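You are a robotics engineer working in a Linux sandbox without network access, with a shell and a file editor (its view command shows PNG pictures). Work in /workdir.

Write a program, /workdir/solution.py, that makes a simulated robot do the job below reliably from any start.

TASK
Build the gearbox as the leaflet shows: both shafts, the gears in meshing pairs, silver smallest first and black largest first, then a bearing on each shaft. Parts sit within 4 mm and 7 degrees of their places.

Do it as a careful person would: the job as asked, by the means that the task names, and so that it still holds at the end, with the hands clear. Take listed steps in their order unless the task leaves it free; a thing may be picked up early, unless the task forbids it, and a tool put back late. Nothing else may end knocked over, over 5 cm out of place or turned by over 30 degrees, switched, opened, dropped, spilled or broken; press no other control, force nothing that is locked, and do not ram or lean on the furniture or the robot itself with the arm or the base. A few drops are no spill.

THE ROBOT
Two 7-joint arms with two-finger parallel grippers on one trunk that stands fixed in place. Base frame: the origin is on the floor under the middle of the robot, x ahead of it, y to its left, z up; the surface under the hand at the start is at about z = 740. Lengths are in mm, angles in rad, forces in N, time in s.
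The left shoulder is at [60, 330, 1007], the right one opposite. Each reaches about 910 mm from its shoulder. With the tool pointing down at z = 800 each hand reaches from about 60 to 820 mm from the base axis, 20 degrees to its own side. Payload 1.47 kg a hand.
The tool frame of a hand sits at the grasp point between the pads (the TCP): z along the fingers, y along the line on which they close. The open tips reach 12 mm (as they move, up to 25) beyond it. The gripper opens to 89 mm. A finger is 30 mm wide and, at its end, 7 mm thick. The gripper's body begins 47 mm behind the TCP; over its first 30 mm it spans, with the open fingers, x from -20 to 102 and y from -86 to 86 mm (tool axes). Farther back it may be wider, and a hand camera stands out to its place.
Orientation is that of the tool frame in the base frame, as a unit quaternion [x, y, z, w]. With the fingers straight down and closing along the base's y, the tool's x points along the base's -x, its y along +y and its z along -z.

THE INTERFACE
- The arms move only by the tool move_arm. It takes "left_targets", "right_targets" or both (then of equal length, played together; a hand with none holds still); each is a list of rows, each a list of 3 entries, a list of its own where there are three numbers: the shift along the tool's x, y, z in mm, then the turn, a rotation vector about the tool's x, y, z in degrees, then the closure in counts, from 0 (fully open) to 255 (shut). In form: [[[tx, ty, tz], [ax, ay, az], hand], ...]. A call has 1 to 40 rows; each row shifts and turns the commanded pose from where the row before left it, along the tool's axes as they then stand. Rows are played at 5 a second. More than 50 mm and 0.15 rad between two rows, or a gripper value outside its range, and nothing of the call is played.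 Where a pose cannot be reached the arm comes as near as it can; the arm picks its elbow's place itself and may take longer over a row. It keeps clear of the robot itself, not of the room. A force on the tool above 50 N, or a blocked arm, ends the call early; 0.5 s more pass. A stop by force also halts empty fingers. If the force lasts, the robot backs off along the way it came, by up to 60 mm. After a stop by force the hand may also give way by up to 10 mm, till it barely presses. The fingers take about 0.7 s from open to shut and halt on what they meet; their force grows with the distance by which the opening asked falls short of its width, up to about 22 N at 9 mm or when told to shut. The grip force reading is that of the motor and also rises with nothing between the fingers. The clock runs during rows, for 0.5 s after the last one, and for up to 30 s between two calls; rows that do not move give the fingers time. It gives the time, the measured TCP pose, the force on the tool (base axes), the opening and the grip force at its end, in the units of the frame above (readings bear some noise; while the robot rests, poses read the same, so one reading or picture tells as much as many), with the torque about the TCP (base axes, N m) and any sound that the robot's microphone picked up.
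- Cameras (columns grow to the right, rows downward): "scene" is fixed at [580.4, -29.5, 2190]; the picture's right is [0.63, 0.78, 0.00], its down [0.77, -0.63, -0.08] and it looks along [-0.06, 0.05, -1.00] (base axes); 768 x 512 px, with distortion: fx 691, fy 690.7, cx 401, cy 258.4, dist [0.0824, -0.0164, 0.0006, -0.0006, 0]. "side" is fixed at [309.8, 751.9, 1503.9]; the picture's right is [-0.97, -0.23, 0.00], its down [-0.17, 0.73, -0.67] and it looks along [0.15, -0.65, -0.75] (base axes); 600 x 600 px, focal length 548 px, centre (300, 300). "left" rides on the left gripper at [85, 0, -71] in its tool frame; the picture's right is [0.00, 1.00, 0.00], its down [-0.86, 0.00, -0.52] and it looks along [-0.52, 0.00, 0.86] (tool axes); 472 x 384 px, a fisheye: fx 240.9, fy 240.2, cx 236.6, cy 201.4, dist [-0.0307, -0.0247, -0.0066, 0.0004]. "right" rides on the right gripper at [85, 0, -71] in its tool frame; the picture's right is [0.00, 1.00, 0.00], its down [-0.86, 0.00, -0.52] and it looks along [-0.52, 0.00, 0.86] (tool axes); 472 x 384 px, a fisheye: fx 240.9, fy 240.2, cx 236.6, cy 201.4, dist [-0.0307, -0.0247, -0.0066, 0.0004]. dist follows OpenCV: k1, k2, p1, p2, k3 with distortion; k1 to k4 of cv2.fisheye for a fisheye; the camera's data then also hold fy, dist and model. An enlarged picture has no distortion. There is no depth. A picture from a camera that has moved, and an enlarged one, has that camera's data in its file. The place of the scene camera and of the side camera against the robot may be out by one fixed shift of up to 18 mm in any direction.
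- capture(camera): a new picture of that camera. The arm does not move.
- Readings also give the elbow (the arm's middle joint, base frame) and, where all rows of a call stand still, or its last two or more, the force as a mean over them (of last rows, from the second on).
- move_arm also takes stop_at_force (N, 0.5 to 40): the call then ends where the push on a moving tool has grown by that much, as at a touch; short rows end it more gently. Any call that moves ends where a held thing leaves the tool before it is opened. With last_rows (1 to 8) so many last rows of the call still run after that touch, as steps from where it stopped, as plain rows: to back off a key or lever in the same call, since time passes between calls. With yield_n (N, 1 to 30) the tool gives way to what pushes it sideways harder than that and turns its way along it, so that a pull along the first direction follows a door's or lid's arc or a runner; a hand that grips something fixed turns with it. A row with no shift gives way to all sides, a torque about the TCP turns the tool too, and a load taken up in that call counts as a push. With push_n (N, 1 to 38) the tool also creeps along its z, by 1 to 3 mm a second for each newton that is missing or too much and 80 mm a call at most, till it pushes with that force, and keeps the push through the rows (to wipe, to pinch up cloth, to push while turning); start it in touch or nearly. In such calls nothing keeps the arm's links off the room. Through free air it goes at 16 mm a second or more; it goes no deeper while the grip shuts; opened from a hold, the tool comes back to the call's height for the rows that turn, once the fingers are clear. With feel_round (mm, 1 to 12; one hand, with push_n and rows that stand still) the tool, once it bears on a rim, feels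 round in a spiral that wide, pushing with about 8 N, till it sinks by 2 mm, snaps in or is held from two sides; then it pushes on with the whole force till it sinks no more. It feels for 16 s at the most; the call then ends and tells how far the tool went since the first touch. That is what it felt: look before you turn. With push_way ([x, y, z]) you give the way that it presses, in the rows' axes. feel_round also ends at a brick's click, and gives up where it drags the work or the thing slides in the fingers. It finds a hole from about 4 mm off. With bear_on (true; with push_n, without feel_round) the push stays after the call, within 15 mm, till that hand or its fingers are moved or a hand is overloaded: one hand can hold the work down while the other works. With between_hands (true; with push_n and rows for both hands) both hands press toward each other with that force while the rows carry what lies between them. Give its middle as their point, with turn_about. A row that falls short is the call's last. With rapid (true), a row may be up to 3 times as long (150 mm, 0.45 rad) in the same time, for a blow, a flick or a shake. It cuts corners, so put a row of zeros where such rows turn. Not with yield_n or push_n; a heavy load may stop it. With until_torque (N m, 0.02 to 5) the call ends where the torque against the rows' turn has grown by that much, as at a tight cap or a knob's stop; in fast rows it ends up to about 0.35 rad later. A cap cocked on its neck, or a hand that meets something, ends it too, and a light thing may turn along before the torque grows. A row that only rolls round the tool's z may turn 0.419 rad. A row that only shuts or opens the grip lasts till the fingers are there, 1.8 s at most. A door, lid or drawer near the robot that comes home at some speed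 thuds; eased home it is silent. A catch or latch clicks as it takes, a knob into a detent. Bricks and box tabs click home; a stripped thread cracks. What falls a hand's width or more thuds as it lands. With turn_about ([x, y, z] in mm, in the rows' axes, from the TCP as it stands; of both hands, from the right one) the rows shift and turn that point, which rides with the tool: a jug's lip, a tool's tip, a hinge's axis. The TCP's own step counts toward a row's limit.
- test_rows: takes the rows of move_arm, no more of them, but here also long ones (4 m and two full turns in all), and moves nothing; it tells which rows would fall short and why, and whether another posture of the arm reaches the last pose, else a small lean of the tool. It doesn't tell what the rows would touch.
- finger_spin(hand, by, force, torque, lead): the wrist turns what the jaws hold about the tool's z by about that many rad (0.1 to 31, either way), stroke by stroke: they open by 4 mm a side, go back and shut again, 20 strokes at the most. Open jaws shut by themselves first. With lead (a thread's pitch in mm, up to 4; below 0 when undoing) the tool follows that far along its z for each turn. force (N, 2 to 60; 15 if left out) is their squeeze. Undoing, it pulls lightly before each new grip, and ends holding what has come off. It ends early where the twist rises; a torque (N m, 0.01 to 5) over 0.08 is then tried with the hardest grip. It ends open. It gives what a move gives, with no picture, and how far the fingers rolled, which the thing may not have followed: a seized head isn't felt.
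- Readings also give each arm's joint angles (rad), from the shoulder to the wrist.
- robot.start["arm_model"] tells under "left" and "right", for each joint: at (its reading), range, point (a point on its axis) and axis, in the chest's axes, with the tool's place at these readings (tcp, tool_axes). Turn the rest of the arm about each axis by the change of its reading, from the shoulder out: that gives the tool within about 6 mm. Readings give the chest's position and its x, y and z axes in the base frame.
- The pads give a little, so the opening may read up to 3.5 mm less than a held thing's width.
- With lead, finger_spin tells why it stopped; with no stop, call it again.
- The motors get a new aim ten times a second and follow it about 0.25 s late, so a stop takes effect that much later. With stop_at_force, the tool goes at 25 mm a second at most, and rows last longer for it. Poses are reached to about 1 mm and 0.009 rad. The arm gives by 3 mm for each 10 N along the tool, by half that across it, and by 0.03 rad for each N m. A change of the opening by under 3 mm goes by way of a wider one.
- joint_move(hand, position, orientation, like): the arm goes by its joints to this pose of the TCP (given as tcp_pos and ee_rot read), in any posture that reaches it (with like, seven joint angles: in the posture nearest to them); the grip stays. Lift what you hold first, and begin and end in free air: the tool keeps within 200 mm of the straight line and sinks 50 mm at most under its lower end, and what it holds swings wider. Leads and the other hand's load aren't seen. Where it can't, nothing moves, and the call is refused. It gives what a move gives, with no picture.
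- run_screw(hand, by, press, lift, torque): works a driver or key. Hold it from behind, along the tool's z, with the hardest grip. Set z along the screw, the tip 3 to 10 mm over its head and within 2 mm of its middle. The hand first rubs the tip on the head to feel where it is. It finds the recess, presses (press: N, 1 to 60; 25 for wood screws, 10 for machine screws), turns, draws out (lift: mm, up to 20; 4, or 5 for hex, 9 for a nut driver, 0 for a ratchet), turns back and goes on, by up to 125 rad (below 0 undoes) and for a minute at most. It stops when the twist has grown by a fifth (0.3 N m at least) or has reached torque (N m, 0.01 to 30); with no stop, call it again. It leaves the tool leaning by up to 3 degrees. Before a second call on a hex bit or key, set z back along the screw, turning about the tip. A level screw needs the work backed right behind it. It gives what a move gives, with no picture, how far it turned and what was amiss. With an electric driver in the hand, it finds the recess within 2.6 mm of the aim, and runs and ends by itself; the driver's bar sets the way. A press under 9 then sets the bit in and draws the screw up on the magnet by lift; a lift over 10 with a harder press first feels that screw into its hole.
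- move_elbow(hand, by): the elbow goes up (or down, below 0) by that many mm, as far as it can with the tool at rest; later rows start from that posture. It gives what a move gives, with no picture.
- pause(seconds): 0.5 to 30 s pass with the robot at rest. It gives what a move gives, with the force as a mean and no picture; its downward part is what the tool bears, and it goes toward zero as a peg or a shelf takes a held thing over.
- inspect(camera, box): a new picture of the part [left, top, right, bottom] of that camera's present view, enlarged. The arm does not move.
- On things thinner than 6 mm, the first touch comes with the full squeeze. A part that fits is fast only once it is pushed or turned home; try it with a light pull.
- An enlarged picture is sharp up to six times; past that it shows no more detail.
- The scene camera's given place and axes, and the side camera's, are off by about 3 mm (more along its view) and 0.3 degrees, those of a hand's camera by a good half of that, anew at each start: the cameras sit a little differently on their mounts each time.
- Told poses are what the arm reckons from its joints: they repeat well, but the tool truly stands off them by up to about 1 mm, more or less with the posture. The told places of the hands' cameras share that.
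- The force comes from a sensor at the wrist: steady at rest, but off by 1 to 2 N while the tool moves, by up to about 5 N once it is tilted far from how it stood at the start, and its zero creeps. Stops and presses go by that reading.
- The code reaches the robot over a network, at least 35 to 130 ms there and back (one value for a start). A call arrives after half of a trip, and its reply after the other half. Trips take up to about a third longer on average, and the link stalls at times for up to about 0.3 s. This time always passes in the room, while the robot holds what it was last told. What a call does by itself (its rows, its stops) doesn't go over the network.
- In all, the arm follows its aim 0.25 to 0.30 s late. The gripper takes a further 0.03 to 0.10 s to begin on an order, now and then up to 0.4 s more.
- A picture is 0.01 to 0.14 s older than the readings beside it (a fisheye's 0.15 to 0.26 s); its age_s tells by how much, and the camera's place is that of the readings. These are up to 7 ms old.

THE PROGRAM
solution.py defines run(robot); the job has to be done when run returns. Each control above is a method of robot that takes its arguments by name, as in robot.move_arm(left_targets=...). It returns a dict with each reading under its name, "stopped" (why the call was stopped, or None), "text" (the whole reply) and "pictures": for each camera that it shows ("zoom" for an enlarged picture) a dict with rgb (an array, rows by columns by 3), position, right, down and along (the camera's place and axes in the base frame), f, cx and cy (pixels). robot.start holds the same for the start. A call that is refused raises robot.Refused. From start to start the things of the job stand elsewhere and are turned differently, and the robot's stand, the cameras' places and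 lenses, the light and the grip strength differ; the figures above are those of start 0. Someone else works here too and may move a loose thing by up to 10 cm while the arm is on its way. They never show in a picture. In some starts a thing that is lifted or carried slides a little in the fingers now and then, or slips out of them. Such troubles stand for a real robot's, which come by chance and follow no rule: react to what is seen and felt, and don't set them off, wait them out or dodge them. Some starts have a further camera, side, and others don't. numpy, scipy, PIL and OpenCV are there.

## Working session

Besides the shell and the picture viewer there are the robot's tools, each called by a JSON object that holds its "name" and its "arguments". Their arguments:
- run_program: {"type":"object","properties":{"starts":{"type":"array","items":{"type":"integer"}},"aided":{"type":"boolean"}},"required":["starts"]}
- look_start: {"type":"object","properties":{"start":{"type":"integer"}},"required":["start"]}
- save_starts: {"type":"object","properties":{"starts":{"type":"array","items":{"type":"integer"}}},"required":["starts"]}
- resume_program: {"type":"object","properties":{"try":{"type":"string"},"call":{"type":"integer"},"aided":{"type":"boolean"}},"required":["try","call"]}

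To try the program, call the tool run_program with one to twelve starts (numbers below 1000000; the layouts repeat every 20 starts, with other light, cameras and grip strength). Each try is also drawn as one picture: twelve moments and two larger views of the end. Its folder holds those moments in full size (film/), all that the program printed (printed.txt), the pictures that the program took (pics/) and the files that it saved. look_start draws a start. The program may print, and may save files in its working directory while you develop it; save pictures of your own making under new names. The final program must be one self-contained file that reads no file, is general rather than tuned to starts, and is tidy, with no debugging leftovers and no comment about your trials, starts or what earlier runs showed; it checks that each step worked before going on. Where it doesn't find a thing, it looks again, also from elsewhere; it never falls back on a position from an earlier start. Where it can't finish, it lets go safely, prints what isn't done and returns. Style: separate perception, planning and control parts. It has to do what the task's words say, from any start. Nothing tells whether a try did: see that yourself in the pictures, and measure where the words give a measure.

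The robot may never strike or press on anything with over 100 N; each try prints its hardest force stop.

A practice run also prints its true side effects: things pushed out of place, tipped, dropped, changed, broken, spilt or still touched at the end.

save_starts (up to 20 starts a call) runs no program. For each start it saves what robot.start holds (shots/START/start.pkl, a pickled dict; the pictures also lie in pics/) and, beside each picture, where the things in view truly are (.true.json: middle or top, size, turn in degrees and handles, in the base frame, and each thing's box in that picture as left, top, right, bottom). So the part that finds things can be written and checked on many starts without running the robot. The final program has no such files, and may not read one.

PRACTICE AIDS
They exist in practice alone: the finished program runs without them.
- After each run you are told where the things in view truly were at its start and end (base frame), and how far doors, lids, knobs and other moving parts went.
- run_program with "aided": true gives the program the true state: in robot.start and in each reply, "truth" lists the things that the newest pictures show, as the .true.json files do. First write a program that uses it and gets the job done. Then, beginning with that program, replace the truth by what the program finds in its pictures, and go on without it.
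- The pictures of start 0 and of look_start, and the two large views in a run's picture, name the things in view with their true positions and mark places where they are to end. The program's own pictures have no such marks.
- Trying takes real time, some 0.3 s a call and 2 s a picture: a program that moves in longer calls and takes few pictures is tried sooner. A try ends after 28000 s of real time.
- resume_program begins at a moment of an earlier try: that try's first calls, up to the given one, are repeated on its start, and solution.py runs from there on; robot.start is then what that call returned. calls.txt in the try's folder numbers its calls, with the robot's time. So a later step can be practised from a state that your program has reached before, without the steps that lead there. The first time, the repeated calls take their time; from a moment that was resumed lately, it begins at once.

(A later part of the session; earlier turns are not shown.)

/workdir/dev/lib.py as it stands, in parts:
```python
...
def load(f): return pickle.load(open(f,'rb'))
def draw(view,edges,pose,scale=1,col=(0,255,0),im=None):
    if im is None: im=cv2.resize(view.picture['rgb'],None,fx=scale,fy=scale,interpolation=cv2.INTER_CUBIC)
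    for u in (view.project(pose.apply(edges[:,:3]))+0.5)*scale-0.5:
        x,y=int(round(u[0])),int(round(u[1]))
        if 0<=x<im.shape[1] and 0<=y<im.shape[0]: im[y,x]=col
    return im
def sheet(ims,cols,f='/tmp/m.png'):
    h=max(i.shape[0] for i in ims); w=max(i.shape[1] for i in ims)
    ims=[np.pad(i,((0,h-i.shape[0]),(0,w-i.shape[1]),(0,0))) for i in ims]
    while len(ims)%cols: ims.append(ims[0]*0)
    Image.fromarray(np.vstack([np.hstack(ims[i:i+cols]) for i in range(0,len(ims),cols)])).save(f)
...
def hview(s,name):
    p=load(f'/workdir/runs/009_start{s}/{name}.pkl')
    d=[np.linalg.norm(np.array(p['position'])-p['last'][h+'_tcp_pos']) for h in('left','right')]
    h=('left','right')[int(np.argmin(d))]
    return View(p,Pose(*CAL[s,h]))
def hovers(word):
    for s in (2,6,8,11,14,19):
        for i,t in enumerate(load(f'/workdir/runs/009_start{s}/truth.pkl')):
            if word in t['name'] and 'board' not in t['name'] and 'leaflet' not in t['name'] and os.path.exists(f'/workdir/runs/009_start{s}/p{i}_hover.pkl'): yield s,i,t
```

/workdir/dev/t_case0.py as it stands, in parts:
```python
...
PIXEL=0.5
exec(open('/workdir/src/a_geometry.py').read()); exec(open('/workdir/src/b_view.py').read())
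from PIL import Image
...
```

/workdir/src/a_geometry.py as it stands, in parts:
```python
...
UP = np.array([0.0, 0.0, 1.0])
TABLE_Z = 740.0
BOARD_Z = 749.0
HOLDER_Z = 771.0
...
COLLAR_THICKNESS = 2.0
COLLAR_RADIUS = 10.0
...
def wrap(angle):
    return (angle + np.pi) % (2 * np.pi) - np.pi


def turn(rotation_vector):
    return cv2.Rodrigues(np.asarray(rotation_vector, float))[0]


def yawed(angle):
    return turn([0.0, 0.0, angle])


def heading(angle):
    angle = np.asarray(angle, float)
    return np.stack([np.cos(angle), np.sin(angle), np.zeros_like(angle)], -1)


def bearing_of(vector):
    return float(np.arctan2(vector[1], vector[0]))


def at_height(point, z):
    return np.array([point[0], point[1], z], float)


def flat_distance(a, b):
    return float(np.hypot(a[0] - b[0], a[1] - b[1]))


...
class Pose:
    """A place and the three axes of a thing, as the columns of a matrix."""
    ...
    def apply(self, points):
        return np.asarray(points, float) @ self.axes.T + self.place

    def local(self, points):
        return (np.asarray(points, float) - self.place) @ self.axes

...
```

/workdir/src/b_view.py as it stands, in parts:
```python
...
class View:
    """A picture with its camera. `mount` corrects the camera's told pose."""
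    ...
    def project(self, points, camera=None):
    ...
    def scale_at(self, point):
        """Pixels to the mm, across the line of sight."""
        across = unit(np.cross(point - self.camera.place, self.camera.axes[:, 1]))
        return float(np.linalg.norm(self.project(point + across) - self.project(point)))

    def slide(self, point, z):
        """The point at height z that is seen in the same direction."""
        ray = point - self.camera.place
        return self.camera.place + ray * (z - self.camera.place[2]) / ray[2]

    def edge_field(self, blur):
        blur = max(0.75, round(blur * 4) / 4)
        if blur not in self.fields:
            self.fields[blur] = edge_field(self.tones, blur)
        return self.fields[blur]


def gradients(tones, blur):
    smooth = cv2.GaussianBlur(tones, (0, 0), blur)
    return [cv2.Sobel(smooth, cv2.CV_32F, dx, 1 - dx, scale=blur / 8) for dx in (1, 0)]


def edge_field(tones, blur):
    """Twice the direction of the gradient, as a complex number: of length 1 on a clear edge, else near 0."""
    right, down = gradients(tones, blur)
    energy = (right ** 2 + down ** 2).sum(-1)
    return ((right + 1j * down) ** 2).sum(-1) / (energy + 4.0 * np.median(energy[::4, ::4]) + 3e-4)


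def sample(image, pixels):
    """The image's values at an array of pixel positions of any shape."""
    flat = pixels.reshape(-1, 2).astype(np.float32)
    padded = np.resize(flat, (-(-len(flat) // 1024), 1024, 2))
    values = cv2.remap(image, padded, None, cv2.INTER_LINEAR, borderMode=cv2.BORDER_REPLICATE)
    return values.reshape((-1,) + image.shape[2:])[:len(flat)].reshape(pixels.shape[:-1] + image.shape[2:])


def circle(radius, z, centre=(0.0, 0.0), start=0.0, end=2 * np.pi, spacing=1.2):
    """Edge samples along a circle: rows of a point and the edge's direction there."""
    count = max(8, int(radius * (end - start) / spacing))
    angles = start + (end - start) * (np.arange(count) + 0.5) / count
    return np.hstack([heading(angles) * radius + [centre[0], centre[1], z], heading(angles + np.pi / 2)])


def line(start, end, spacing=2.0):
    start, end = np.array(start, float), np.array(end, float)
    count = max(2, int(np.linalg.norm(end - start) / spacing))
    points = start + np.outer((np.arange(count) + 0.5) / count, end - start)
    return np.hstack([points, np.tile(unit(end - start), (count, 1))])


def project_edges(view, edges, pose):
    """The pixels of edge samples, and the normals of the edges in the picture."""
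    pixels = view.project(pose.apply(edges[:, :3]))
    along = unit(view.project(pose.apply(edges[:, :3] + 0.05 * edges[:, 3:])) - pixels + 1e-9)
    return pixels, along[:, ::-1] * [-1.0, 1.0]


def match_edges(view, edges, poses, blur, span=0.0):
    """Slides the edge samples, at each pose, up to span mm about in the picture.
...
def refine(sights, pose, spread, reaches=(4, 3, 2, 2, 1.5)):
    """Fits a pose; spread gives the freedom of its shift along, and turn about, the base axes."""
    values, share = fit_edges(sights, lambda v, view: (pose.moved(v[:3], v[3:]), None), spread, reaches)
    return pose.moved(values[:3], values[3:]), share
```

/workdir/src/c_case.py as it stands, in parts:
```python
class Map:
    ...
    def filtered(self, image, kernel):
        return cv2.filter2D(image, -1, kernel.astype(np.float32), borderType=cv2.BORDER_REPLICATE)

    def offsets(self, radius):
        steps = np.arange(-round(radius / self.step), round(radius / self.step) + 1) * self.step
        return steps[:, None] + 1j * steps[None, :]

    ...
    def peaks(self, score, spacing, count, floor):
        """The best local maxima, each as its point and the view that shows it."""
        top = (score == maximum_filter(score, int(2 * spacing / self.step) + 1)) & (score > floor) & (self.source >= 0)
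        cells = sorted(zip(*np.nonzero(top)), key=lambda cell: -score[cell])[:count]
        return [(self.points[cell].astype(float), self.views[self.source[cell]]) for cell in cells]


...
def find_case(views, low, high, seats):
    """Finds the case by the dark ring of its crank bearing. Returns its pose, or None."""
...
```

View /tmp/m.png

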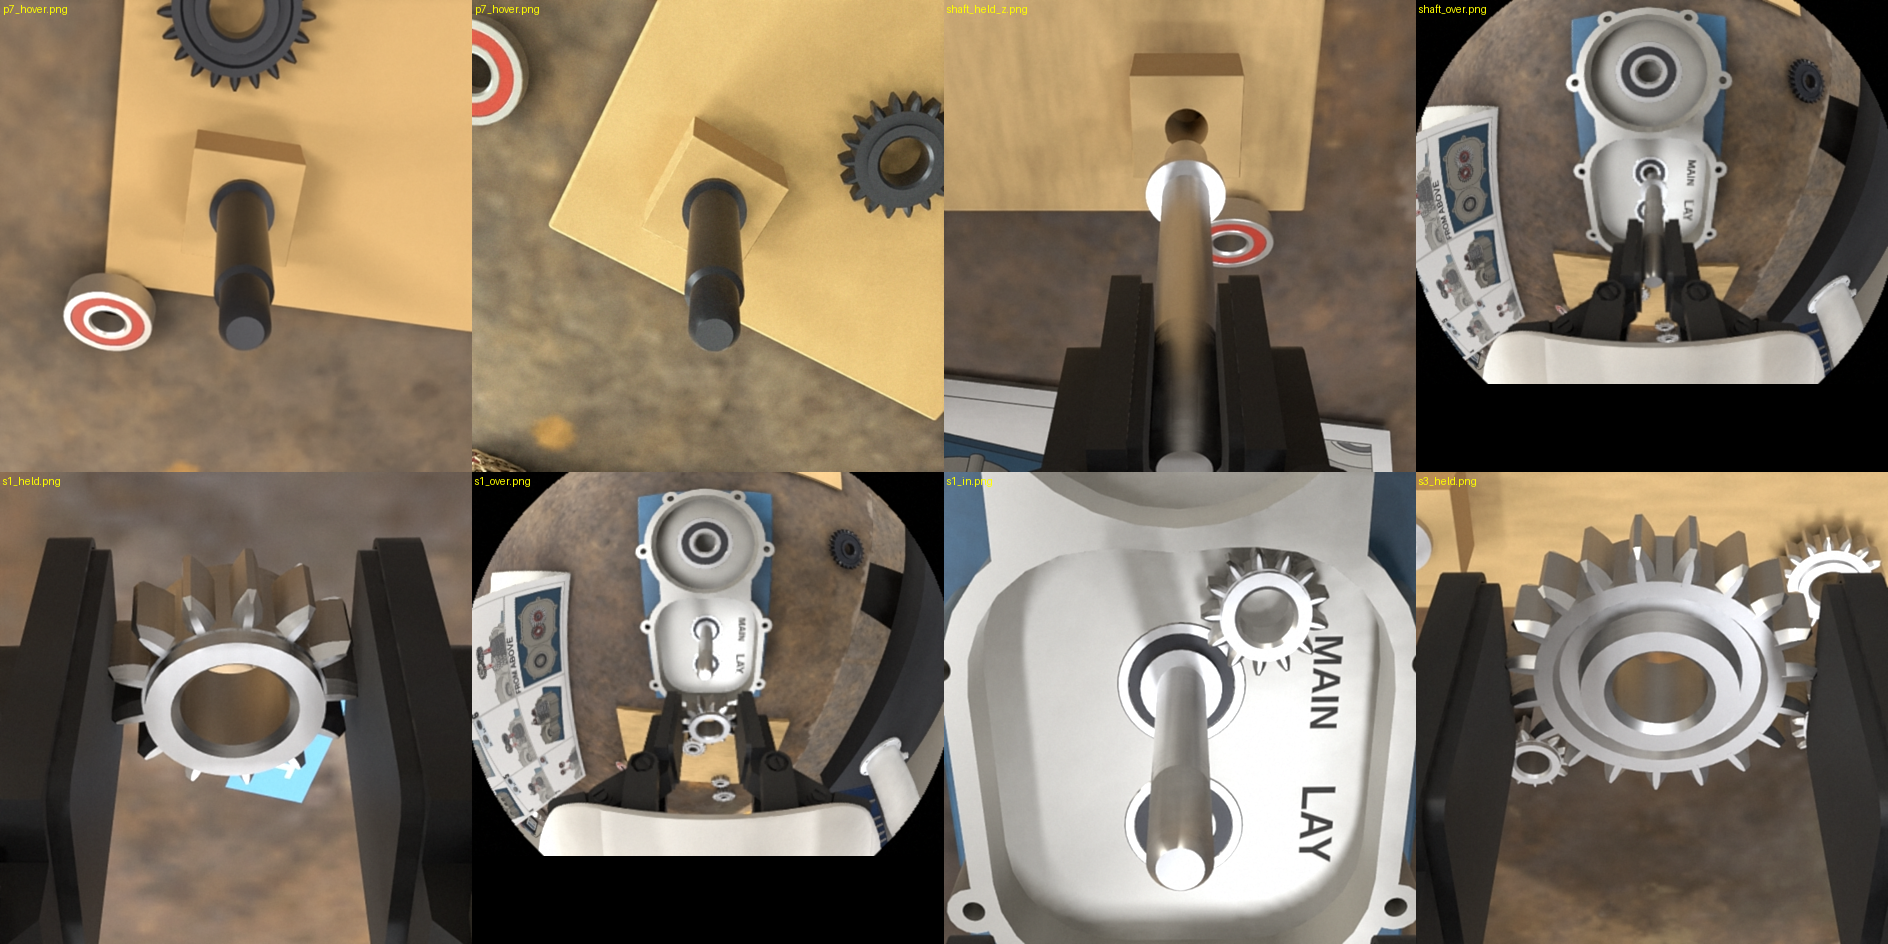

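```bash
cd /workdir; python3 - <<'E'
p='src/a_geometry.py'; s=open(p).read()
a=s.index('def circle(') if 'def circle(' in s else None
p2='src/b_view.py'; t=open(p2).read()
a=t.index('def circle('); b=t.index('def project_edges(')
shapes=t[a:b]; open(p2,'w').write(t[:a]+t[b:])
s=s.rstrip()+'\n\n\n'+shapes+'''@dataclass(frozen=True)
class Wheel:
    """A gear or a bearing, about its middle; z is its axis and x runs through a tooth."""
    name: str
    radius: float
    height: float
    circles: tuple
    teeth: int = 0

    def edges(self, eye, spacing=1.2):
        return np.vstack([circle(radius, z, spacing=spacing) for radius, z in self.circles])


@dataclass(frozen=True)
class Shaft:
    """A shaft, about the underside of its collar; z points to its top."""
    name: str
    height: float
    stretches: tuple
    radius: float = 6.0

    def edges(self, eye, spacing=1.2):
        """The edges that show from the point eye."""
        near = bearing_of(eye)
        edges = [circle(COLLAR_RADIUS, COLLAR_THICKNESS, start=near - 2.2, end=near + 2.2, spacing=spacing),
                 circle(4.5, self.height, spacing=spacing)]
        for radius, low, high in self.stretches:
            aside = np.arccos(min(1.0, radius / np.hypot(eye[0], eye[1])))
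            for outward in radius * heading([near - aside, near + aside]):
                edges.append(line(outward + low * UP, outward + high * UP, 3.0 * spacing))
        return np.vstack(edges)


def gear(name, teeth, bore, hub):
    """A gear of module 2, whose pitch radius in mm equals its number of teeth."""
    root = teeth - 2.5
    circles = [(bore, 6.0), (bore + 1.0, 7.0), (hub, 7.0)]
    circles += [(root, 5.0)] * (root > hub + 1.0) + [(root - 2.5, 5.0)] * (root > hub + 5.0)
    return Wheel(name, teeth + 2.0, 14.0, tuple(circles), teeth)


SIZES = ("smallest", "small", "large", "largest")
SILVER_GEARS = [gear(f"{size} silver gear", teeth, 6.2, 10.2) for size, teeth in zip(SIZES, (13, 16, 19, 22))]
BLACK_GEARS = [gear(f"{size} black gear", teeth, 7.7, 11.7) for size, teeth in zip(SIZES, (18, 21, 24, 27))]
BEARING = Wheel("ball bearing", 16.0, 10.0, ((6.1, 4.2), (6.93, 5.0), (8.67, 5.0), (13.36, 5.0), (15.75, 5.0)))
WHEELS = SILVER_GEARS + BLACK_GEARS + [BEARING]
SHAFTS = [Shaft("main shaft", 88.0, ((6.0, 4.0, 85.0),)),
          Shaft("lay shaft", 78.0, ((7.5, 4.0, 56.0), (6.0, 60.0, 75.0)))]
'''
open(p,'w').write(s)
E
cat > src/d_parts.py <<'E'


@dataclass
class Sighting:
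    """A part where it was seen; score runs from 0 (nothing fits) to 1."""
    kind: object
    pose: Pose
    score: float


def tooth_pattern(view, wheel, pose):
    """How clearly the gear's number of teeth shows (0 to 1), and the pose turned so that x meets a tooth.

    The flat crest of each tooth has the colour of the gear's face, whatever lies behind it.
    """
    angles = np.linspace(0.0, 2 * np.pi, 16 * wheel.teeth, endpoint=False)

    def ring(radius, z):
        return sample(view.tones, view.project(pose.apply(radius * heading(angles) + z * UP)))

    root, hub = wheel.teeth - 2.5, wheel.circles[2][0]
    face = ring(root - 1.2, 5.0) if root > hub + 3.0 else ring(hub - 1.5, 7.0)
    unlike = np.mean([np.abs(ring(root + out, 5.0) - face).mean(-1) for out in (0.8, 1.4, 2.0)], axis=0)
    likeness = np.exp(-unlike / (np.median(unlike) + 0.02))
    wave = np.mean((likeness - likeness.mean()) * np.exp(1j * wheel.teeth * angles)) / (likeness.std() + 0.02)
    return min(1.0, 1.6 * abs(wave)), Pose(pose.place, pose.axes @ yawed(np.angle(wave) / wheel.teeth))


def seal_redness(view, pose):
    """How clearly a bearing's red seal shows against its steel races, from 0 to 1."""
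    def redness(radius):
        tones = sample(view.tones, view.project(pose.apply(circle(radius, 5.0)[:, :3])))
        return tones[:, 0] - tones[:, 1:].mean(-1)

    return float(np.clip(np.percentile(redness(11.0), 25) - np.median(redness(14.6)), 0.0, 0.25) / 0.25)


def judge(view, kind, pose):
    edges = kind.edges(pose.local(view.camera.place))
    score = max(0.0, match_edges(view, edges, [pose], 0.2)[0][0])
    if kind is BEARING:
        score *= seal_redness(view, pose)
    elif isinstance(kind, Wheel):
        clarity, pose = tooth_pattern(view, kind, pose)
        score = np.sqrt(score * clarity)
    return Sighting(kind, pose, float(score))


def recognise(view, guesses, span, freedom, tries=6):
    """The best fitting one of the guesses, which map kinds to poses that may be span mm off."""
    rough = []
    for kind, poses in guesses.items():
        edges = kind.edges(poses[0].local(view.camera.place), 2.0)
        matches = sorted(match_edges(view, edges, poses, 0.45, span), key=lambda match: -match[0])
        rough += [(score * 0.85 ** rank, kind, pose) for rank, (score, pose) in enumerate(matches[:tries])]
    sightings = []
    for _, kind, pose in sorted(rough, key=lambda match: -match[0])[:tries]:
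        reach = max(1.5, view.scale_at(pose.place))
        edges = kind.edges(pose.local(view.camera.place))
        pose = refine([(view, edges)], pose, freedom, np.linspace(reach, 1.5, 5))[0]
        sightings.append(judge(view, kind, pose))
    return max(sightings, key=lambda sighting: sighting.score)


LEANS = [turn(tilt * heading(way)) for tilt, count in ((0.3, 8), (0.55, 12))
         for way in np.linspace(0.0, 2 * np.pi, count, endpoint=False)]
LOOSE = [3.0, 3.0, 4.0, 0.15, 0.15, 1e-6]


def resting_poses(view, point, kind):
    """The ways in which a part may rest if its bore or its collar is seen at point."""
    if isinstance(kind, Shaft):
        return [Pose(view.slide(point, HOLDER_Z + COLLAR_THICKNESS) - COLLAR_THICKNESS * UP)]
    half = kind.height / 2
    rests = [(floor + half, np.eye(3)) for floor in (TABLE_Z, BOARD_Z)]
    rests += [(TABLE_Z + half + 5.0, lean) for lean in LEANS]
    return [Pose(view.slide(point, z + half * axes[2, 2]) - half * axes[:, 2], axes) for z, axes in rests]


def identify(view, point, kinds, span=3.0):
    return recognise(view, {kind: resting_poses(view, point, kind) for kind in kinds}, span, LOOSE)
E
cat > dev/t_id.py <<'E'
exec(open('/workdir/dev/lib.py').read())
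rng=np.random.default_rng(0); ims=[]; t0=time.time(); n=0
for word in('gear','bearing','shaft'):
  for s,i,t in hovers(word):
    if i==7 and s in(2,6,14,19): continue
    v=hview(s,f'p{i}_hover'); c=np.array(t['centre'])
    pt=c+[0,0,6] if word!='shaft' else at_height(c,773)
    f=identify(v,pt+rng.uniform(-1,1,3),WHEELS+SHAFTS,4.0); n+=1
    o=identify(v,pt+rng.uniform(-1,1,3),[k for k in WHEELS+SHAFTS if k.name!=t['name']],4.0)
    if word=='shaft': c=at_height(c,771)
    ph='%.2f'%(wrap((f.pose.yaw-np.radians(t['yaw']))*f.kind.teeth)/2/np.pi) if word=='gear' and f.kind in WHEELS else ''
    print(s,i,t['name'][:15],'OK' if f.kind.name==t['name'] else 'WRONG '+f.kind.name,'%.2f/%.2f'%(f.score,o.score),np.round(f.pose.place-c,1),t['tilt'],'%.1f'%np.degrees(f.pose.tilt),ph)
print((time.time()-t0)/n/2)
E
python3 dev/t_id.py
```

```text
2 2 smallest silver OK 0.34/0.22 [-0.6 -0.3  1.9] 32 21.3 -0.02
2 3 small silver ge OK 0.73/0.24 [ 0.8  0.8 -2.1] 0 1.6 0.01
2 4 large silver ge OK 0.75/0.27 [-0.7  0.9 -0.8] 0 1.0 -0.00
2 5 largest silver  OK 0.82/0.49 [0.7 1.3 0.3] 0 0.2 -0.01
2 8 largest black g OK 0.62/0.26 [ 0.8  1.7 -0. ] 0 0.2 0.04
2 9 large black gea OK 0.72/0.29 [-0.2  1.1  0.2] 0 0.3 0.02
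2 10 small black gea OK 0.66/0.43 [0.3 1.4 0. ] 0 0.2 0.04
2 11 smallest black  OK 0.50/0.25 [-0.6  1.1  0.8] 25 24.6 -0.09
6 2 smallest silver OK 0.79/0.27 [-0.3  0.3 -0.3] 0 0.7 0.01
6 3 small silver ge OK 0.70/0.38 [-1.4 -1.2 -0.6] 0 0.1 -0.00
6 4 large silver ge OK 0.65/0.35 [ 0.   1.2 -1.6] 22 27.0 0.14
6 5 largest silver  OK 0.76/0.45 [-0.9 -0.6 -0.3] 0 0.2 -0.04
6 8 largest black g OK 0.55/0.31 [-0.9  0.9 -0.3] 13 16.1 0.16
6 9 large black gea WRONG smallest black gear 0.24/0.26 [ 2.8 -8.7  4.4] 0 15.3 0.36
6 10 small black gea OK 0.58/0.29 [-0.5  1.4 -1. ] 0 0.7 -0.01
6 11 smallest black  OK 0.61/0.23 [-0.1  0.2 -0.4] 0 0.2 0.01
8 2 smallest silver OK 0.85/0.27 [-1.  -0.7 -0.3] 0 1.1 0.01
8 3 small silver ge OK 0.71/0.28 [-0.5 -0.1 -0.6] 30 29.5 0.13
8 4 large silver ge OK 0.80/0.29 [-1.3 -0.4 -0.1] 0 0.3 -0.00
8 5 largest silver  OK 0.78/0.45 [ 0.1 -0.2 -0.5] 0 0.4 0.02
8 8 largest black g OK 0.60/0.31 [ 0.1 -0.1 -0.3] 0 0.3 0.03
8 9 large black gea OK 0.70/0.30 [-0.3 -0.4  0.1] 0 0.3 0.04
8 10 small black gea OK 0.73/0.34 [-0.3 -1.  -0.1] 0 0.3 -0.02
8 11 smallest black  OK 0.61/0.42 [-0.8 -0.5 -0.4] 0 0.0 -0.01
11 2 smallest silver OK 0.78/0.36 [-2.2 -1.   0.3] 0 1.2 0.00
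11 3 small silver ge OK 0.55/0.23 [-3.1 -0.1 -0.3] 35 34.8 -0.28
11 4 large silver ge OK 0.66/0.45 [ 0.9  1.  -0.5] 0 0.1 0.02
11 5 largest silver  OK 0.71/0.43 [-3.7 -0.2  0.4] 0 0.4 0.01
11 8 largest black g OK 0.46/0.33 [-2.7  5.2 -8.9] 0 1.4 0.02
11 9 large black gea OK 0.66/0.44 [-1.7  2.7 -0.4] 0 0.1 0.04
11 10 small black gea OK 0.63/0.43 [1.1 1.3 0.1] 0 0.3 -0.03
11 11 smallest black  OK 0.68/0.37 [ 0.5  0.9 -0.2] 0 0.2 0.01
14 2 smallest silver OK 0.74/0.29 [ 1.  -0.3  1.4] 20 22.6 0.05
14 3 small silver ge OK 0.70/0.20 [ 0.3 -0.2 -0.2] 18 18.0 0.03
14 4 large silver ge OK 0.79/0.23 [ 0.5  0.  -0.8] 0 0.7 0.01
14 5 largest silver  OK 0.79/0.47 [ 0.  -0.2 -0.7] 0 0.5 -0.03
14 8 largest black g OK 0.66/0.27 [0.4 0.  0.2] 0 0.3 -0.01
14 9 large black gea OK 0.60/0.40 [0.5 0.3 0.1] 0 0.0 0.01
14 10 small black gea OK 0.58/0.42 [-0.3  1.  -0.2] 0 0.2 0.03
14 11 smallest black  OK 0.57/0.44 [0.6 0.  0. ] 0 0.2 0.00
19 2 smallest silver OK 0.72/0.28 [-0.  -0.2 -0. ] 0 1.3 0.02
19 3 small silver ge OK 0.70/0.33 [ 1.1  0.2 -1.9] 0 1.7 0.01
19 4 large silver ge OK 0.76/0.40 [ 0.3 -0.2  0.1] 26 25.6 -0.01
19 5 largest silver  OK 0.74/0.40 [0.  0.1 0.4] 0 0.1 0.03
19 8 largest black g OK 0.46/0.29 [ 0.6 -0.3  0.2] 0 0.2 0.03
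19 9 large black gea OK 0.69/0.32 [0.2 0.5 0.7] 0 0.4 0.01
19 10 small black gea OK 0.58/0.39 [-0.2  0.2  0.3] 0 0.4 0.03
19 11 smallest black  OK 0.67/0.35 [-0.  0.  0.] 0 0.3 -0.01
2 6 ball bearing OK 0.98/0.21 [ 0.8 -0.   1.6] 0 1.0 
2 12 ball bearing OK 0.97/0.16 [-0.5 -0.2  0.1] 0 0.1 
6 6 ball bearing OK 0.94/0.25 [ 0.5 -0.5 -0.4] 19 18.7 
6 12 ball bearing OK 0.97/0.19 [ 0.2  0.4 -1.5] 0 0.4 
8 6 ball bearing OK 0.97/0.21 [-0.3 -0.7 -0.4] 27 26.8 
8 12 ball bearing OK 0.95/0.24 [-0.2 -0.1 -0.2] 21 21.0 
11 6 ball bearing OK 0.94/0.25 [ 0.3  3.5 -0.2] 24 23.5 
11 12 ball bearing OK 0.97/0.18 [-0.   0.7  0.1] 0 0.1 
14 6 ball bearing OK 0.98/0.17 [ 1.  -0.1 -0.5] 0 0.3 
14 12 ball bearing OK 0.99/0.20 [1.  0.4 0.2] 0 0.2 
19 6 ball bearing OK 0.97/0.21 [-0.1  0.4  1.5] 0 1.4 
19 12 ball bearing OK 0.89/0.29 [ 0.6  0.4 -0.4] 36 35.4 
2 1 main shaft OK 0.90/0.40 [ 1.5  0.4 -0.4] 0 0.2 
6 1 main shaft OK 0.86/0.44 [ 0.5  0.7 -0.1] 0 0.7 
8 1 main shaft OK 0.93/0.42 [ 0.4 -0.4 -0.2] 0 0.1 
8 7 lay shaft OK 0.88/0.61 [-0.6 -1.  -1.5] 0 0.8 
11 1 main shaft OK 0.78/0.46 [-2.4  0.9 -0.1] 0 0.7 
11 7 lay shaft OK 0.81/0.59 [ 0.2 -0.3 -1.6] 0 0.9 
14 1 main shaft OK 0.93/0.43 [ 0.7  0.2 -0.3] 0 0.1 
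19 1 main shaft OK 0.90/0.44 [ 0.6 -0.2  0.4] 0 0.2 
0.3580883934217341
```

```bash
cd /workdir; cat > dev/t_show.py <<'E'
exec(open('/workdir/dev/lib.py').read())
ims=[]
for a in sys.argv[1:]:
    s,i=map(int,a.split(','))
    t=load(f'/workdir/runs/009_start{s}/truth.pkl')[i]; v=hview(s,f'p{i}_hover'); c=np.array(t['centre'])
    f=identify(v,c+[0,0,6],WHEELS,4.0); print(t,f.kind.name,f.score,f.pose.place,np.degrees(f.pose.tilt))
    ims.append(draw(v,f.kind.edges(None,0.3),f.pose,1))
sheet(ims,4)
E
python3 dev/t_show.py 6,9 11,8 2,2 6,4; tail -5 runs/009_start6/printed.txt; tail -5 runs/009_start11/printed.txt
```

```text
{'name': 'large black gear', 'centre': [271.0, -134.0, 747.0], 'size': [52.0, 52.0, 14.0], 'yaw': -53.0, 'tilt': 0, 'foot_top_z': [740.0, 754.0]} small silver gear 0.2535062395340035 [ 275.32 -140.8   751.17] 15.77996142075149
{'name': 'largest black gear', 'centre': [407.0, -340.0, 756.0], 'size': [57.0, 58.0, 14.0], 'yaw': -44.0, 'tilt': 0, 'foot_top_z': [749.0, 763.0]} largest black gear 0.45427598266608427 [ 404.13 -334.62  746.83] 1.24863972723583
{'name': 'smallest silver gear', 'centre': [310.0, 339.0, 751.0], 'size': [29.0, 30.0, 14.0], 'yaw': 148.0, 'tilt': 32, 'foot_top_z': [734.0, 768.0]} smallest silver gear 0.463823002296158 [309.51 339.07 752.2 ] 32.09608812206545
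{'name': 'large silver gear', 'centre': [280.0, 99.0, 752.0], 'size': [41.0, 42.0, 14.0], 'yaw': -131.0, 'tilt': 22, 'foot_top_z': [735.0, 770.0]} large silver gear 0.6599875003815524 [280.12 100.26 750.38] 27.23333107186014
```

View /tmp/m.png

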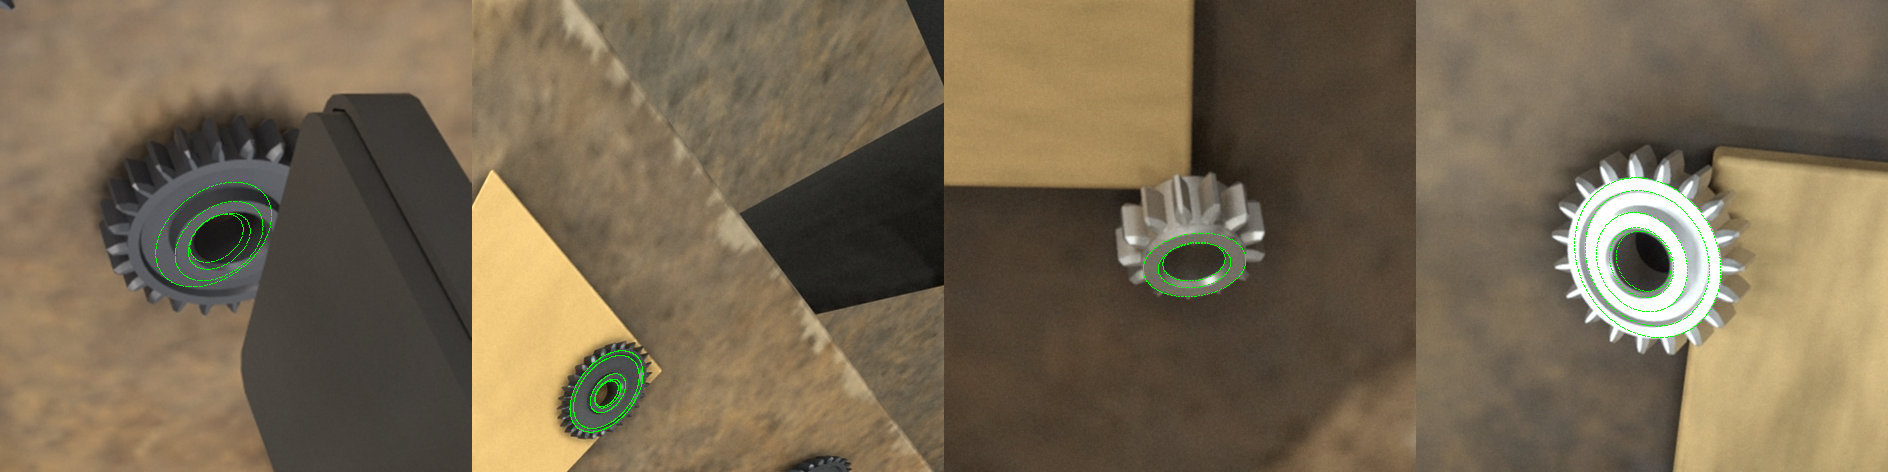

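```bash
cd /workdir; cat >> src/d_parts.py <<'E'


def round_spots(chart, count):
    """The places on a map about which edges run in rings, as about a bore or a collar."""
    field, offsets = edge_field(chart.tones, 0.7 / chart.step), chart.offsets(15.0)
    radii = np.abs(offsets) + 1e-6
    kernel = (offsets / radii) ** 2 / radii * ((radii > 4.5) & (radii < 14.5))
    kernel /= np.abs(kernel).sum()
    score = chart.filtered(field.real.copy(), kernel.real) + chart.filtered(field.imag.copy(), kernel.imag)
    chart.score = score
    return chart.peaks(score, 10.0, count, 0.1)
E
cat > dev/t_cand.py <<'E'
exec(open('/workdir/dev/lib.py').read())
for s in (2,6,8,11,14,19):
    run=f'/workdir/runs/009_start{s}/'; T=load(run+'truth.pkl')
    sv=View(load(run+'scene.pkl')); tiles=[View(load(f)) for f in sorted(glob.glob(run+'tile*.pkl'))]
    c=np.array(T[0]['centre'])
    case=find_case([sv]+tiles,(200,-400),(750,400),(0,1))
    shift=c-case.apply([-22.3,0,-8]); 
    m=Pose(sv.camera.axes.T@shift)
    def corr(v): return View(v.picture,Pose(v.camera.axes.T@shift))
    sv=corr(sv); tiles=[corr(v) for v in tiles]
    t0=time.time(); ch=Map([sv]+tiles,(170,-700),(820,620),760.)
    sp=round_spots(ch,60); t1=time.time()
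    res=[identify(v,p,WHEELS+SHAFTS,3.0) for p,v in sp]; t2=time.time()
    print(s,'f',sv.focal[0],'shift',shift,'%.1f %.1f'%(t1-t0,t2-t1),len(sp))
    used=set()
    for t in T[1:13]:
        P=np.array(t['centre']); 
        if 'shaft' in t['name']: P[2]=773
        d=[flat_distance(v.slide(p,P[2]+5*('shaft' not in t['name'])),P) for p,v in sp]; k=int(np.argmin(d)); used.add(k)
        p=sp[k][0]; f=res[k]
        print('  ',t['name'][:15].ljust(15),t['tilt'],'rank',k,'d %.1f sc %.2f'%(d[k],ch.score[int(p[0]-170),int(p[1]+700)]),'OK' if f.kind.name==t['name'] else 'WRONG '+f.kind.name,'%.2f'%f.score,np.round(f.pose.place-P))
    print('   others',sorted([(round(f.score,2),f.kind.name[:14],int(f.pose.place[0]),int(f.pose.place[1])) for k,f in enumerate(res) if k not in used and flat_distance(f.pose.place,c)>130])[::-1][:4])
E
python3 dev/t_cand.py
```

```text
2 f 648.1 shift [-0.71 -2.44  2.49] 0.8 8.6 60
   main shaft      0 rank 58 d 48.2 sc 0.22 WRONG smallest silver gear 0.17 [-31.  27. -21.]
   smallest silver 32 rank 3 d 19.5 sc 0.30 OK 0.21 [ -8. -16.   2.]
   small silver ge 0 rank 9 d 31.2 sc 0.26 WRONG smallest silver gear 0.14 [ 22. -30.  -6.]
   large silver ge 0 rank 4 d 15.1 sc 0.27 WRONG largest black gear 0.09 [-6. 10. -4.]
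   largest silver  0 rank 23 d 19.8 sc 0.24 WRONG largest black gear 0.24 [-10. -13.   8.]
   ball bearing    0 rank 11 d 14.8 sc 0.26 WRONG smallest silver gear 0.26 [ 2. -0.  4.]
   lay shaft       0 rank 45 d 20.7 sc 0.23 WRONG main shaft 0.19 [-14.  -9.  -2.]
   largest black g 0 rank 29 d 20.1 sc 0.24 WRONG large black gear 0.19 [-21.  15.   5.]
   large black gea 0 rank 51 d 20.9 sc 0.22 WRONG smallest silver gear 0.20 [-20.  19.  -6.]
   small black gea 0 rank 47 d 16.9 sc 0.23 WRONG smallest silver gear 0.19 [-19. -13.   4.]
   smallest black  25 rank 39 d 11.9 sc 0.23 WRONG smallest silver gear 0.13 [  4. -10.  -0.]
   ball bearing    0 rank 14 d 17.4 sc 0.25 WRONG smallest black gear 0.14 [8. 8. 8.]
   others [(0.26, 'smallest silve', 744, 109), (0.26, 'smallest black', 457, -374), (0.25, 'smallest silve', 642, 213), (0.24, 'smallest silve', 746, -43)]
6 f 691.0 shift [13.23  1.9   3.72] 0.9 6.4 60
   main shaft      0 rank 8 d 92.3 sc 0.27 WRONG smallest silver gear 0.14 [ 37. -82. -19.]
   smallest silver 0 rank 4 d 99.5 sc 0.29 WRONG lay shaft 0.16 [-67. -72.  24.]
   small silver ge 0 rank 50 d 82.6 sc 0.22 WRONG smallest silver gear 0.11 [-62. -57.   5.]
   large silver ge 22 rank 55 d 13.2 sc 0.22 WRONG main shaft 0.31 [-14.  11.  19.]
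   largest silver  0 rank 52 d 20.9 sc 0.22 WRONG lay shaft 0.23 [-20. -23.  23.]
   ball bearing    19 rank 22 d 13.5 sc 0.25 WRONG largest black gear 0.11 [2. 8. 1.]
   lay shaft       0 rank 17 d 10.5 sc 0.25 OK 0.36 [ 7. -4. -3.]
   largest black g 13 rank 10 d 15.3 sc 0.26 WRONG smallest silver gear 0.17 [-10.  15.   2.]
   large black gea 0 rank 6 d 71.1 sc 0.27 WRONG smallest silver gear 0.12 [-65.   0.   5.]
   small black gea 0 rank 49 d 18.1 sc 0.22 WRONG smallest silver gear 0.17 [ 12. -13.  -3.]
   smallest black  0 rank 23 d 33.8 sc 0.24 WRONG smallest silver gear 0.19 [14. 32.  5.]
   ball bearing    0 rank 18 d 15.6 sc 0.25 WRONG large black gear 0.09 [ 5.  8. -3.]
   others [(0.28, 'smallest silve', 472, -228), (0.26, 'main shaft', 194, -634), (0.21, 'main shaft', 409, 109), (0.2, 'smallest silve', 658, -71)]
8 f 456.2 shift [ 7.21 14.14  6.88] 0.7 5.4 60
   main shaft      0 rank 44 d 134.6 sc 0.22 WRONG largest black gear 0.09 [  29. -131.  -21.]
   smallest silver 0 rank 8 d 30.3 sc 0.25 WRONG main shaft 0.12 [20. 18. 25.]
   small silver ge 30 rank 3 d 58.4 sc 0.29 WRONG smallest silver gear 0.14 [60. -6. -2.]
   large silver ge 0 rank 13 d 15.3 sc 0.24 OK 0.20 [-10. -21.   4.]
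   largest silver  0 rank 1 d 22.7 sc 0.31 WRONG smallest silver gear 0.14 [ 16. -16.  -6.]
   ball bearing    27 rank 44 d 11.2 sc 0.22 WRONG largest black gear 0.09 [-9.  1.  1.]
   lay shaft       0 rank 2 d 37.1 sc 0.30 WRONG small silver gear 0.11 [ 28. -22. -22.]
   largest black g 0 rank 59 d 20.8 sc 0.21 WRONG lay shaft 0.24 [-15.  17.  25.]
   large black gea 0 rank 54 d 62.4 sc 0.21 WRONG lay shaft 0.09 [60. -3. 14.]
   small black gea 0 rank 28 d 14.8 sc 0.23 WRONG smallest silver gear 0.16 [  7. -12.  -4.]
   smallest black  0 rank 26 d 79.3 sc 0.23 WRONG main shaft 0.12 [-0. 80. 24.]
   ball bearing    21 rank 5 d 14.3 sc 0.27 WRONG largest black gear 0.10 [-1. 11.  0.]
   others [(0.3, 'lay shaft', 442, -323), (0.28, 'smallest silve', 476, 611), (0.27, 'smallest silve', 551, 612), (0.26, 'smallest silve', 734, -43)]
11 f 656.6 shift [-3.01 -4.92 -0.63] 0.8 8.1 60
   main shaft      0 rank 34 d 30.5 sc 0.23 WRONG smallest silver gear 0.20 [ 20.  29. -22.]
   smallest silver 0 rank 34 d 123.4 sc 0.23 OK 0.20 [  72. -107.    4.]
   small silver ge 35 rank 13 d 118.6 sc 0.25 WRONG smallest silver gear 0.11 [-121.  -32.   -3.]
   large silver ge 0 rank 37 d 16.7 sc 0.23 WRONG smallest silver gear 0.14 [ 9. 11.  6.]
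   largest silver  0 rank 13 d 35.2 sc 0.25 WRONG smallest silver gear 0.11 [-36.  22.  -5.]
   ball bearing    24 rank 36 d 20.1 sc 0.23 WRONG smallest silver gear 0.16 [  8. -14.   2.]
   lay shaft       0 rank 59 d 17.8 sc 0.22 OK 0.17 [-16. -11.  -4.]
   largest black g 0 rank 40 d 15.9 sc 0.22 OK 0.16 [-11.  13.  -4.]
   large black gea 0 rank 18 d 16.8 sc 0.24 WRONG largest black gear 0.19 [-15. -12.   6.]
   small black gea 0 rank 0 d 15.5 sc 0.31 WRONG smallest black gear 0.28 [-16.  19.   3.]
   smallest black  0 rank 22 d 26.2 sc 0.24 WRONG smallest silver gear 0.10 [ 12. -19.  -5.]
   ball bearing    0 rank 8 d 15.5 sc 0.26 WRONG smallest black gear 0.12 [-20. -12.   5.]
   others [(0.28, 'smallest silve', 724, -465), (0.27, 'smallest silve', 715, 144), (0.25, 'small silver g', 767, -102), (0.23, 'smallest silve', 780, -11)]
14 f 595.6 shift [ 5.33 -4.96  2.85] 0.6 7.9 60
   main shaft      0 rank 39 d 38.2 sc 0.23 WRONG large black gear 0.07 [ 27. -31. -22.]
   smallest silver 20 rank 40 d 26.1 sc 0.23 OK 0.11 [ 24. -21.   1.]
   small silver ge 18 rank 47 d 11.3 sc 0.23 WRONG smallest black gear 0.15 [-7.  0.  0.]
   large silver ge 0 rank 57 d 15.9 sc 0.22 WRONG smallest silver gear 0.19 [-10.  11.  -3.]
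   largest silver  0 rank 32 d 20.5 sc 0.23 WRONG main shaft 0.11 [-11. -16.  15.]
   ball bearing    0 rank 1 d 17.9 sc 0.32 WRONG smallest silver gear 0.15 [21. 13. -2.]
   lay shaft       0 rank 29 d 6.9 sc 0.23 WRONG main shaft 0.44 [-2. -2. -3.]
   largest black g 0 rank 14 d 18.7 sc 0.25 WRONG smallest silver gear 0.25 [12. 17. -4.]
   large black gea 0 rank 55 d 47.5 sc 0.22 WRONG lay shaft 0.05 [ 32. -39.  23.]
   small black gea 0 rank 35 d 48.6 sc 0.23 WRONG main shaft 0.09 [ -4. -44.  24.]
   smallest black  0 rank 34 d 34.5 sc 0.23 WRONG small black gear 0.11 [23. 33.  5.]
   ball bearing    0 rank 13 d 19.0 sc 0.25 WRONG smallest silver gear 0.11 [16. 19.  7.]
   others [(0.36, 'main shaft', 811, 185), (0.25, 'main shaft', 794, 37), (0.23, 'smallest silve', 450, 79), (0.23, 'main shaft', 729, -64)]
19 f 622.6 shift [17.36 -0.09  0.55] 0.5 5.5 60
   main shaft      0 rank 14 d 25.1 sc 0.26 OK 0.13 [-18. -18.  -3.]
   smallest silver 0 rank 49 d 33.6 sc 0.22 WRONG lay shaft 0.16 [-18. -31.  17.]
   small silver ge 0 rank 26 d 72.0 sc 0.24 WRONG smallest silver gear 0.15 [74. -0. -3.]
   large silver ge 26 rank 49 d 73.2 sc 0.22 WRONG lay shaft 0.16 [-73.  -3.  20.]
   largest silver  0 rank 49 d 51.7 sc 0.22 WRONG lay shaft 0.16 [ 0. 45. 26.]
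   ball bearing    0 rank 38 d 17.4 sc 0.23 WRONG small silver gear 0.13 [8. 6. 8.]
   lay shaft       0 rank 53 d 49.6 sc 0.22 WRONG smallest silver gear 0.09 [-22. -51. -22.]
   largest black g 0 rank 53 d 93.7 sc 0.22 WRONG smallest silver gear 0.09 [57. 63.  4.]
   large black gea 0 rank 39 d 21.5 sc 0.23 WRONG lay shaft 0.29 [-14. -17.  16.]
   small black gea 0 rank 35 d 17.9 sc 0.24 WRONG lay shaft 0.30 [-10. -23.  22.]
   smallest black  0 rank 33 d 31.4 sc 0.24 WRONG lay shaft 0.11 [-19. -24.  15.]
   ball bearing    36 rank 4 d 15.7 sc 0.29 WRONG lay shaft 0.23 [ -8. -13.  19.]
   others [(0.26, 'main shaft', 810, 309), (0.26, 'main shaft', 640, 158), (0.24, 'main shaft', 385, -177), (0.23, 'smallest silve', 811, 16)]
```

```bash
cd /workdir; sed -i 's/return steps\[:, None\] + 1j \* steps\[None, :\]/return steps[None, :] + 1j * steps[:, None]/' src/c_case.py
python3 - <<'E'
p='/workdir/dev/t_cand.py'; s=open(p).read()
s=s.replace("        print('  ',t['name']","        if f.kind.name!=t['name'] or f.score<0.4 or k>20 or d[k]>2.5: print('  ',t['name']")
open(p,'w').write(s)
E
python3 dev/t_cand.py
```

```text
2 f 648.1 shift [-0.71 -2.44  2.49] 0.9 7.7 60
   main shaft      0 rank 17 d 2.7 sc 0.37 OK 0.81 [-1. -3. -3.]
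   smallest silver 32 rank 46 d 63.1 sc 0.24 WRONG smallest black gear 0.20 [-58.  33.   1.]
   largest silver  0 rank 9 d 3.0 sc 0.62 WRONG small black gear 0.51 [-3. -4.  5.]
   ball bearing    0 rank 0 d 4.4 sc 0.89 OK 0.97 [-1. -4.  0.]
   lay shaft       0 rank 13 d 5.3 sc 0.42 OK 0.89 [-3.  2. -1.]
   largest black g 0 rank 10 d 2.8 sc 0.62 OK 0.64 [-1.  2.  0.]
   large black gea 0 rank 11 d 2.7 sc 0.60 OK 0.74 [ 2. -1. -7.]
   others [(0.47, 'main shaft', 658, -70), (0.4, 'smallest silve', 397, 168), (0.38, 'smallest silve', 801, 11), (0.38, 'lay shaft', 323, -173)]
6 f 691.0 shift [13.23  1.9   3.72] 0.8 5.8 60
   main shaft      0 rank 20 d 2.7 sc 0.34 OK 0.84 [-1. -2. -2.]
   smallest silver 0 rank 13 d 2.8 sc 0.44 OK 0.88 [-1. -1.  5.]
   small silver ge 0 rank 9 d 3.8 sc 0.61 OK 0.70 [-2. -4.  0.]
   large silver ge 22 rank 4 d 4.0 sc 0.70 OK 0.69 [ 1. -1. -0.]
   largest silver  0 rank 11 d 3.6 sc 0.59 OK 0.69 [-3. -4.  5.]
   lay shaft       0 rank 15 d 3.1 sc 0.39 OK 0.88 [ 1.  1. -1.]
   largest black g 13 rank 7 d 3.1 sc 0.65 OK 0.59 [2. 2. 1.]
   large black gea 0 rank 10 d 1.2 sc 0.59 WRONG largest silver gear 0.48 [ 1. -1.  5.]
   smallest black  0 rank 12 d 3.1 sc 0.52 OK 0.66 [ 3. -1. -0.]
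   others [(0.36, 'lay shaft', 365, 71), (0.35, 'main shaft', 601, 29), (0.34, 'smallest silve', 707, 207), (0.33, 'smallest silve', 758, 68)]
8 f 456.2 shift [ 7.21 14.14  6.88] 0.6 5.1 60
   main shaft      0 rank 22 d 3.5 sc 0.33 OK 0.80 [ 2. -3. -2.]
   small silver ge 30 rank 7 d 3.6 sc 0.66 OK 0.73 [ 3. -3. -1.]
   large silver ge 0 rank 4 d 4.4 sc 0.76 OK 0.73 [ 3. -3.  0.]
   ball bearing    27 rank 3 d 4.8 sc 0.78 OK 0.98 [ 1. -2. -2.]
   lay shaft       0 rank 15 d 3.5 sc 0.38 OK 0.86 [-3. -0. -2.]
   largest black g 0 rank 11 d 5.3 sc 0.57 OK 0.48 [-5.  4.  6.]
   large black gea 0 rank 8 d 3.8 sc 0.63 WRONG smallest silver gear 0.28 [-5.  0. -4.]
   small black gea 0 rank 5 d 3.2 sc 0.68 OK 0.38 [-3. -0. -4.]
   smallest black  0 rank 13 d 4.9 sc 0.47 OK 0.46 [-3.  2. -0.]
   others [(0.5, 'main shaft', 679, -233), (0.46, 'main shaft', 229, -149), (0.37, 'lay shaft', 799, -509), (0.36, 'main shaft', 669, -124)]
11 f 656.6 shift [-3.01 -4.92 -0.63] 0.8 7.7 60
   main shaft      0 rank 18 d 2.8 sc 0.34 OK 0.79 [-3. -2. -3.]
   smallest silver 0 rank 13 d 3.6 sc 0.43 OK 0.73 [-7. -8.  9.]
   small silver ge 35 rank 22 d 14.3 sc 0.29 WRONG smallest silver gear 0.28 [ -5. -12.  -3.]
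   largest silver  0 rank 9 d 3.4 sc 0.57 OK 0.70 [ 1.  0. -8.]
   small black gea 0 rank 3 d 4.6 sc 0.75 OK 0.72 [4. 1. 0.]
   smallest black  0 rank 11 d 3.5 sc 0.53 OK 0.69 [ 7. -0. -9.]
   ball bearing    0 rank 0 d 3.2 sc 0.87 OK 0.98 [4. 1. 0.]
   others [(0.47, 'main shaft', 698, -196), (0.42, 'smallest silve', 791, -68), (0.38, 'smallest silve', 776, -89), (0.35, 'smallest silve', 795, 223)]
14 f 595.6 shift [ 5.33 -4.96  2.85] 0.7 7.6 60
   main shaft      0 rank 21 d 4.9 sc 0.30 OK 0.90 [ 1. -2. -1.]
   lay shaft       0 rank 13 d 4.8 sc 0.39 OK 0.89 [ 1.  2. -1.]
   large black gea 0 rank 8 d 3.0 sc 0.60 OK 0.59 [2. 1. 1.]
   others [(0.47, 'main shaft', 732, 80), (0.37, 'lay shaft', 787, -118), (0.35, 'main shaft', 799, -14), (0.34, 'lay shaft', 600, -138)]
19 f 622.6 shift [17.36 -0.09  0.55] 0.5 5.1 60
   main shaft      0 rank 21 d 2.4 sc 0.29 OK 0.72 [-0. -1. -2.]
   largest black g 0 rank 8 d 0.9 sc 0.54 WRONG lay shaft 0.65 [-1. -2. 24.]
   large black gea 0 rank 10 d 1.2 sc 0.50 WRONG largest silver gear 0.28 [-1.  3. -4.]
   others [(0.47, 'main shaft', 784, -25), (0.41, 'lay shaft', 788, 128), (0.39, 'lay shaft', 790, -220), (0.37, 'smallest silve', 559, 332)]
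```

```bash
cd /workdir; cat >> dev/lib.py <<'E'
def sviews(s):
    run=f'/workdir/runs/009_start{s}/'; T=load(run+'truth.pkl')
    sv=View(load(run+'scene.pkl')); tiles=[View(load(f)) for f in sorted(glob.glob(run+'tile*.pkl'))]
    case=find_case([sv]+tiles,(200,-400),(750,400),(0,1))
    shift=np.array(T[0]['centre'])-case.apply([-22.3,0,-8])
    return [View(v.picture,Pose(v.camera.axes.T@shift)) for v in [sv]+tiles],T
E
cat > /tmp/t.py <<'E'
exec(open('/workdir/dev/lib.py').read())
ims=[]
for s in (2,11):
    vs,T=sviews(s)
    ch=Map(vs,(170,-700),(820,620),760.)
    round_spots(ch,60)
    ims.append((np.exp(ch.tones)-25).clip(0,255).astype(np.uint8)[::-1,::-1])
    r,d=gradients(ch.tones,1.0); e=np.sqrt((r**2+d**2).sum(-1))
    ims.append(np.dstack([(e*800).clip(0,255)]*3).astype(np.uint8)[::-1,::-1])
ims=[cv2.resize(i,None,fx=.7,fy=.7,interpolation=cv2.INTER_AREA) for i in ims]
sheet(ims,2)
E
python3 /tmp/t.py
```

```text
(no output)
```

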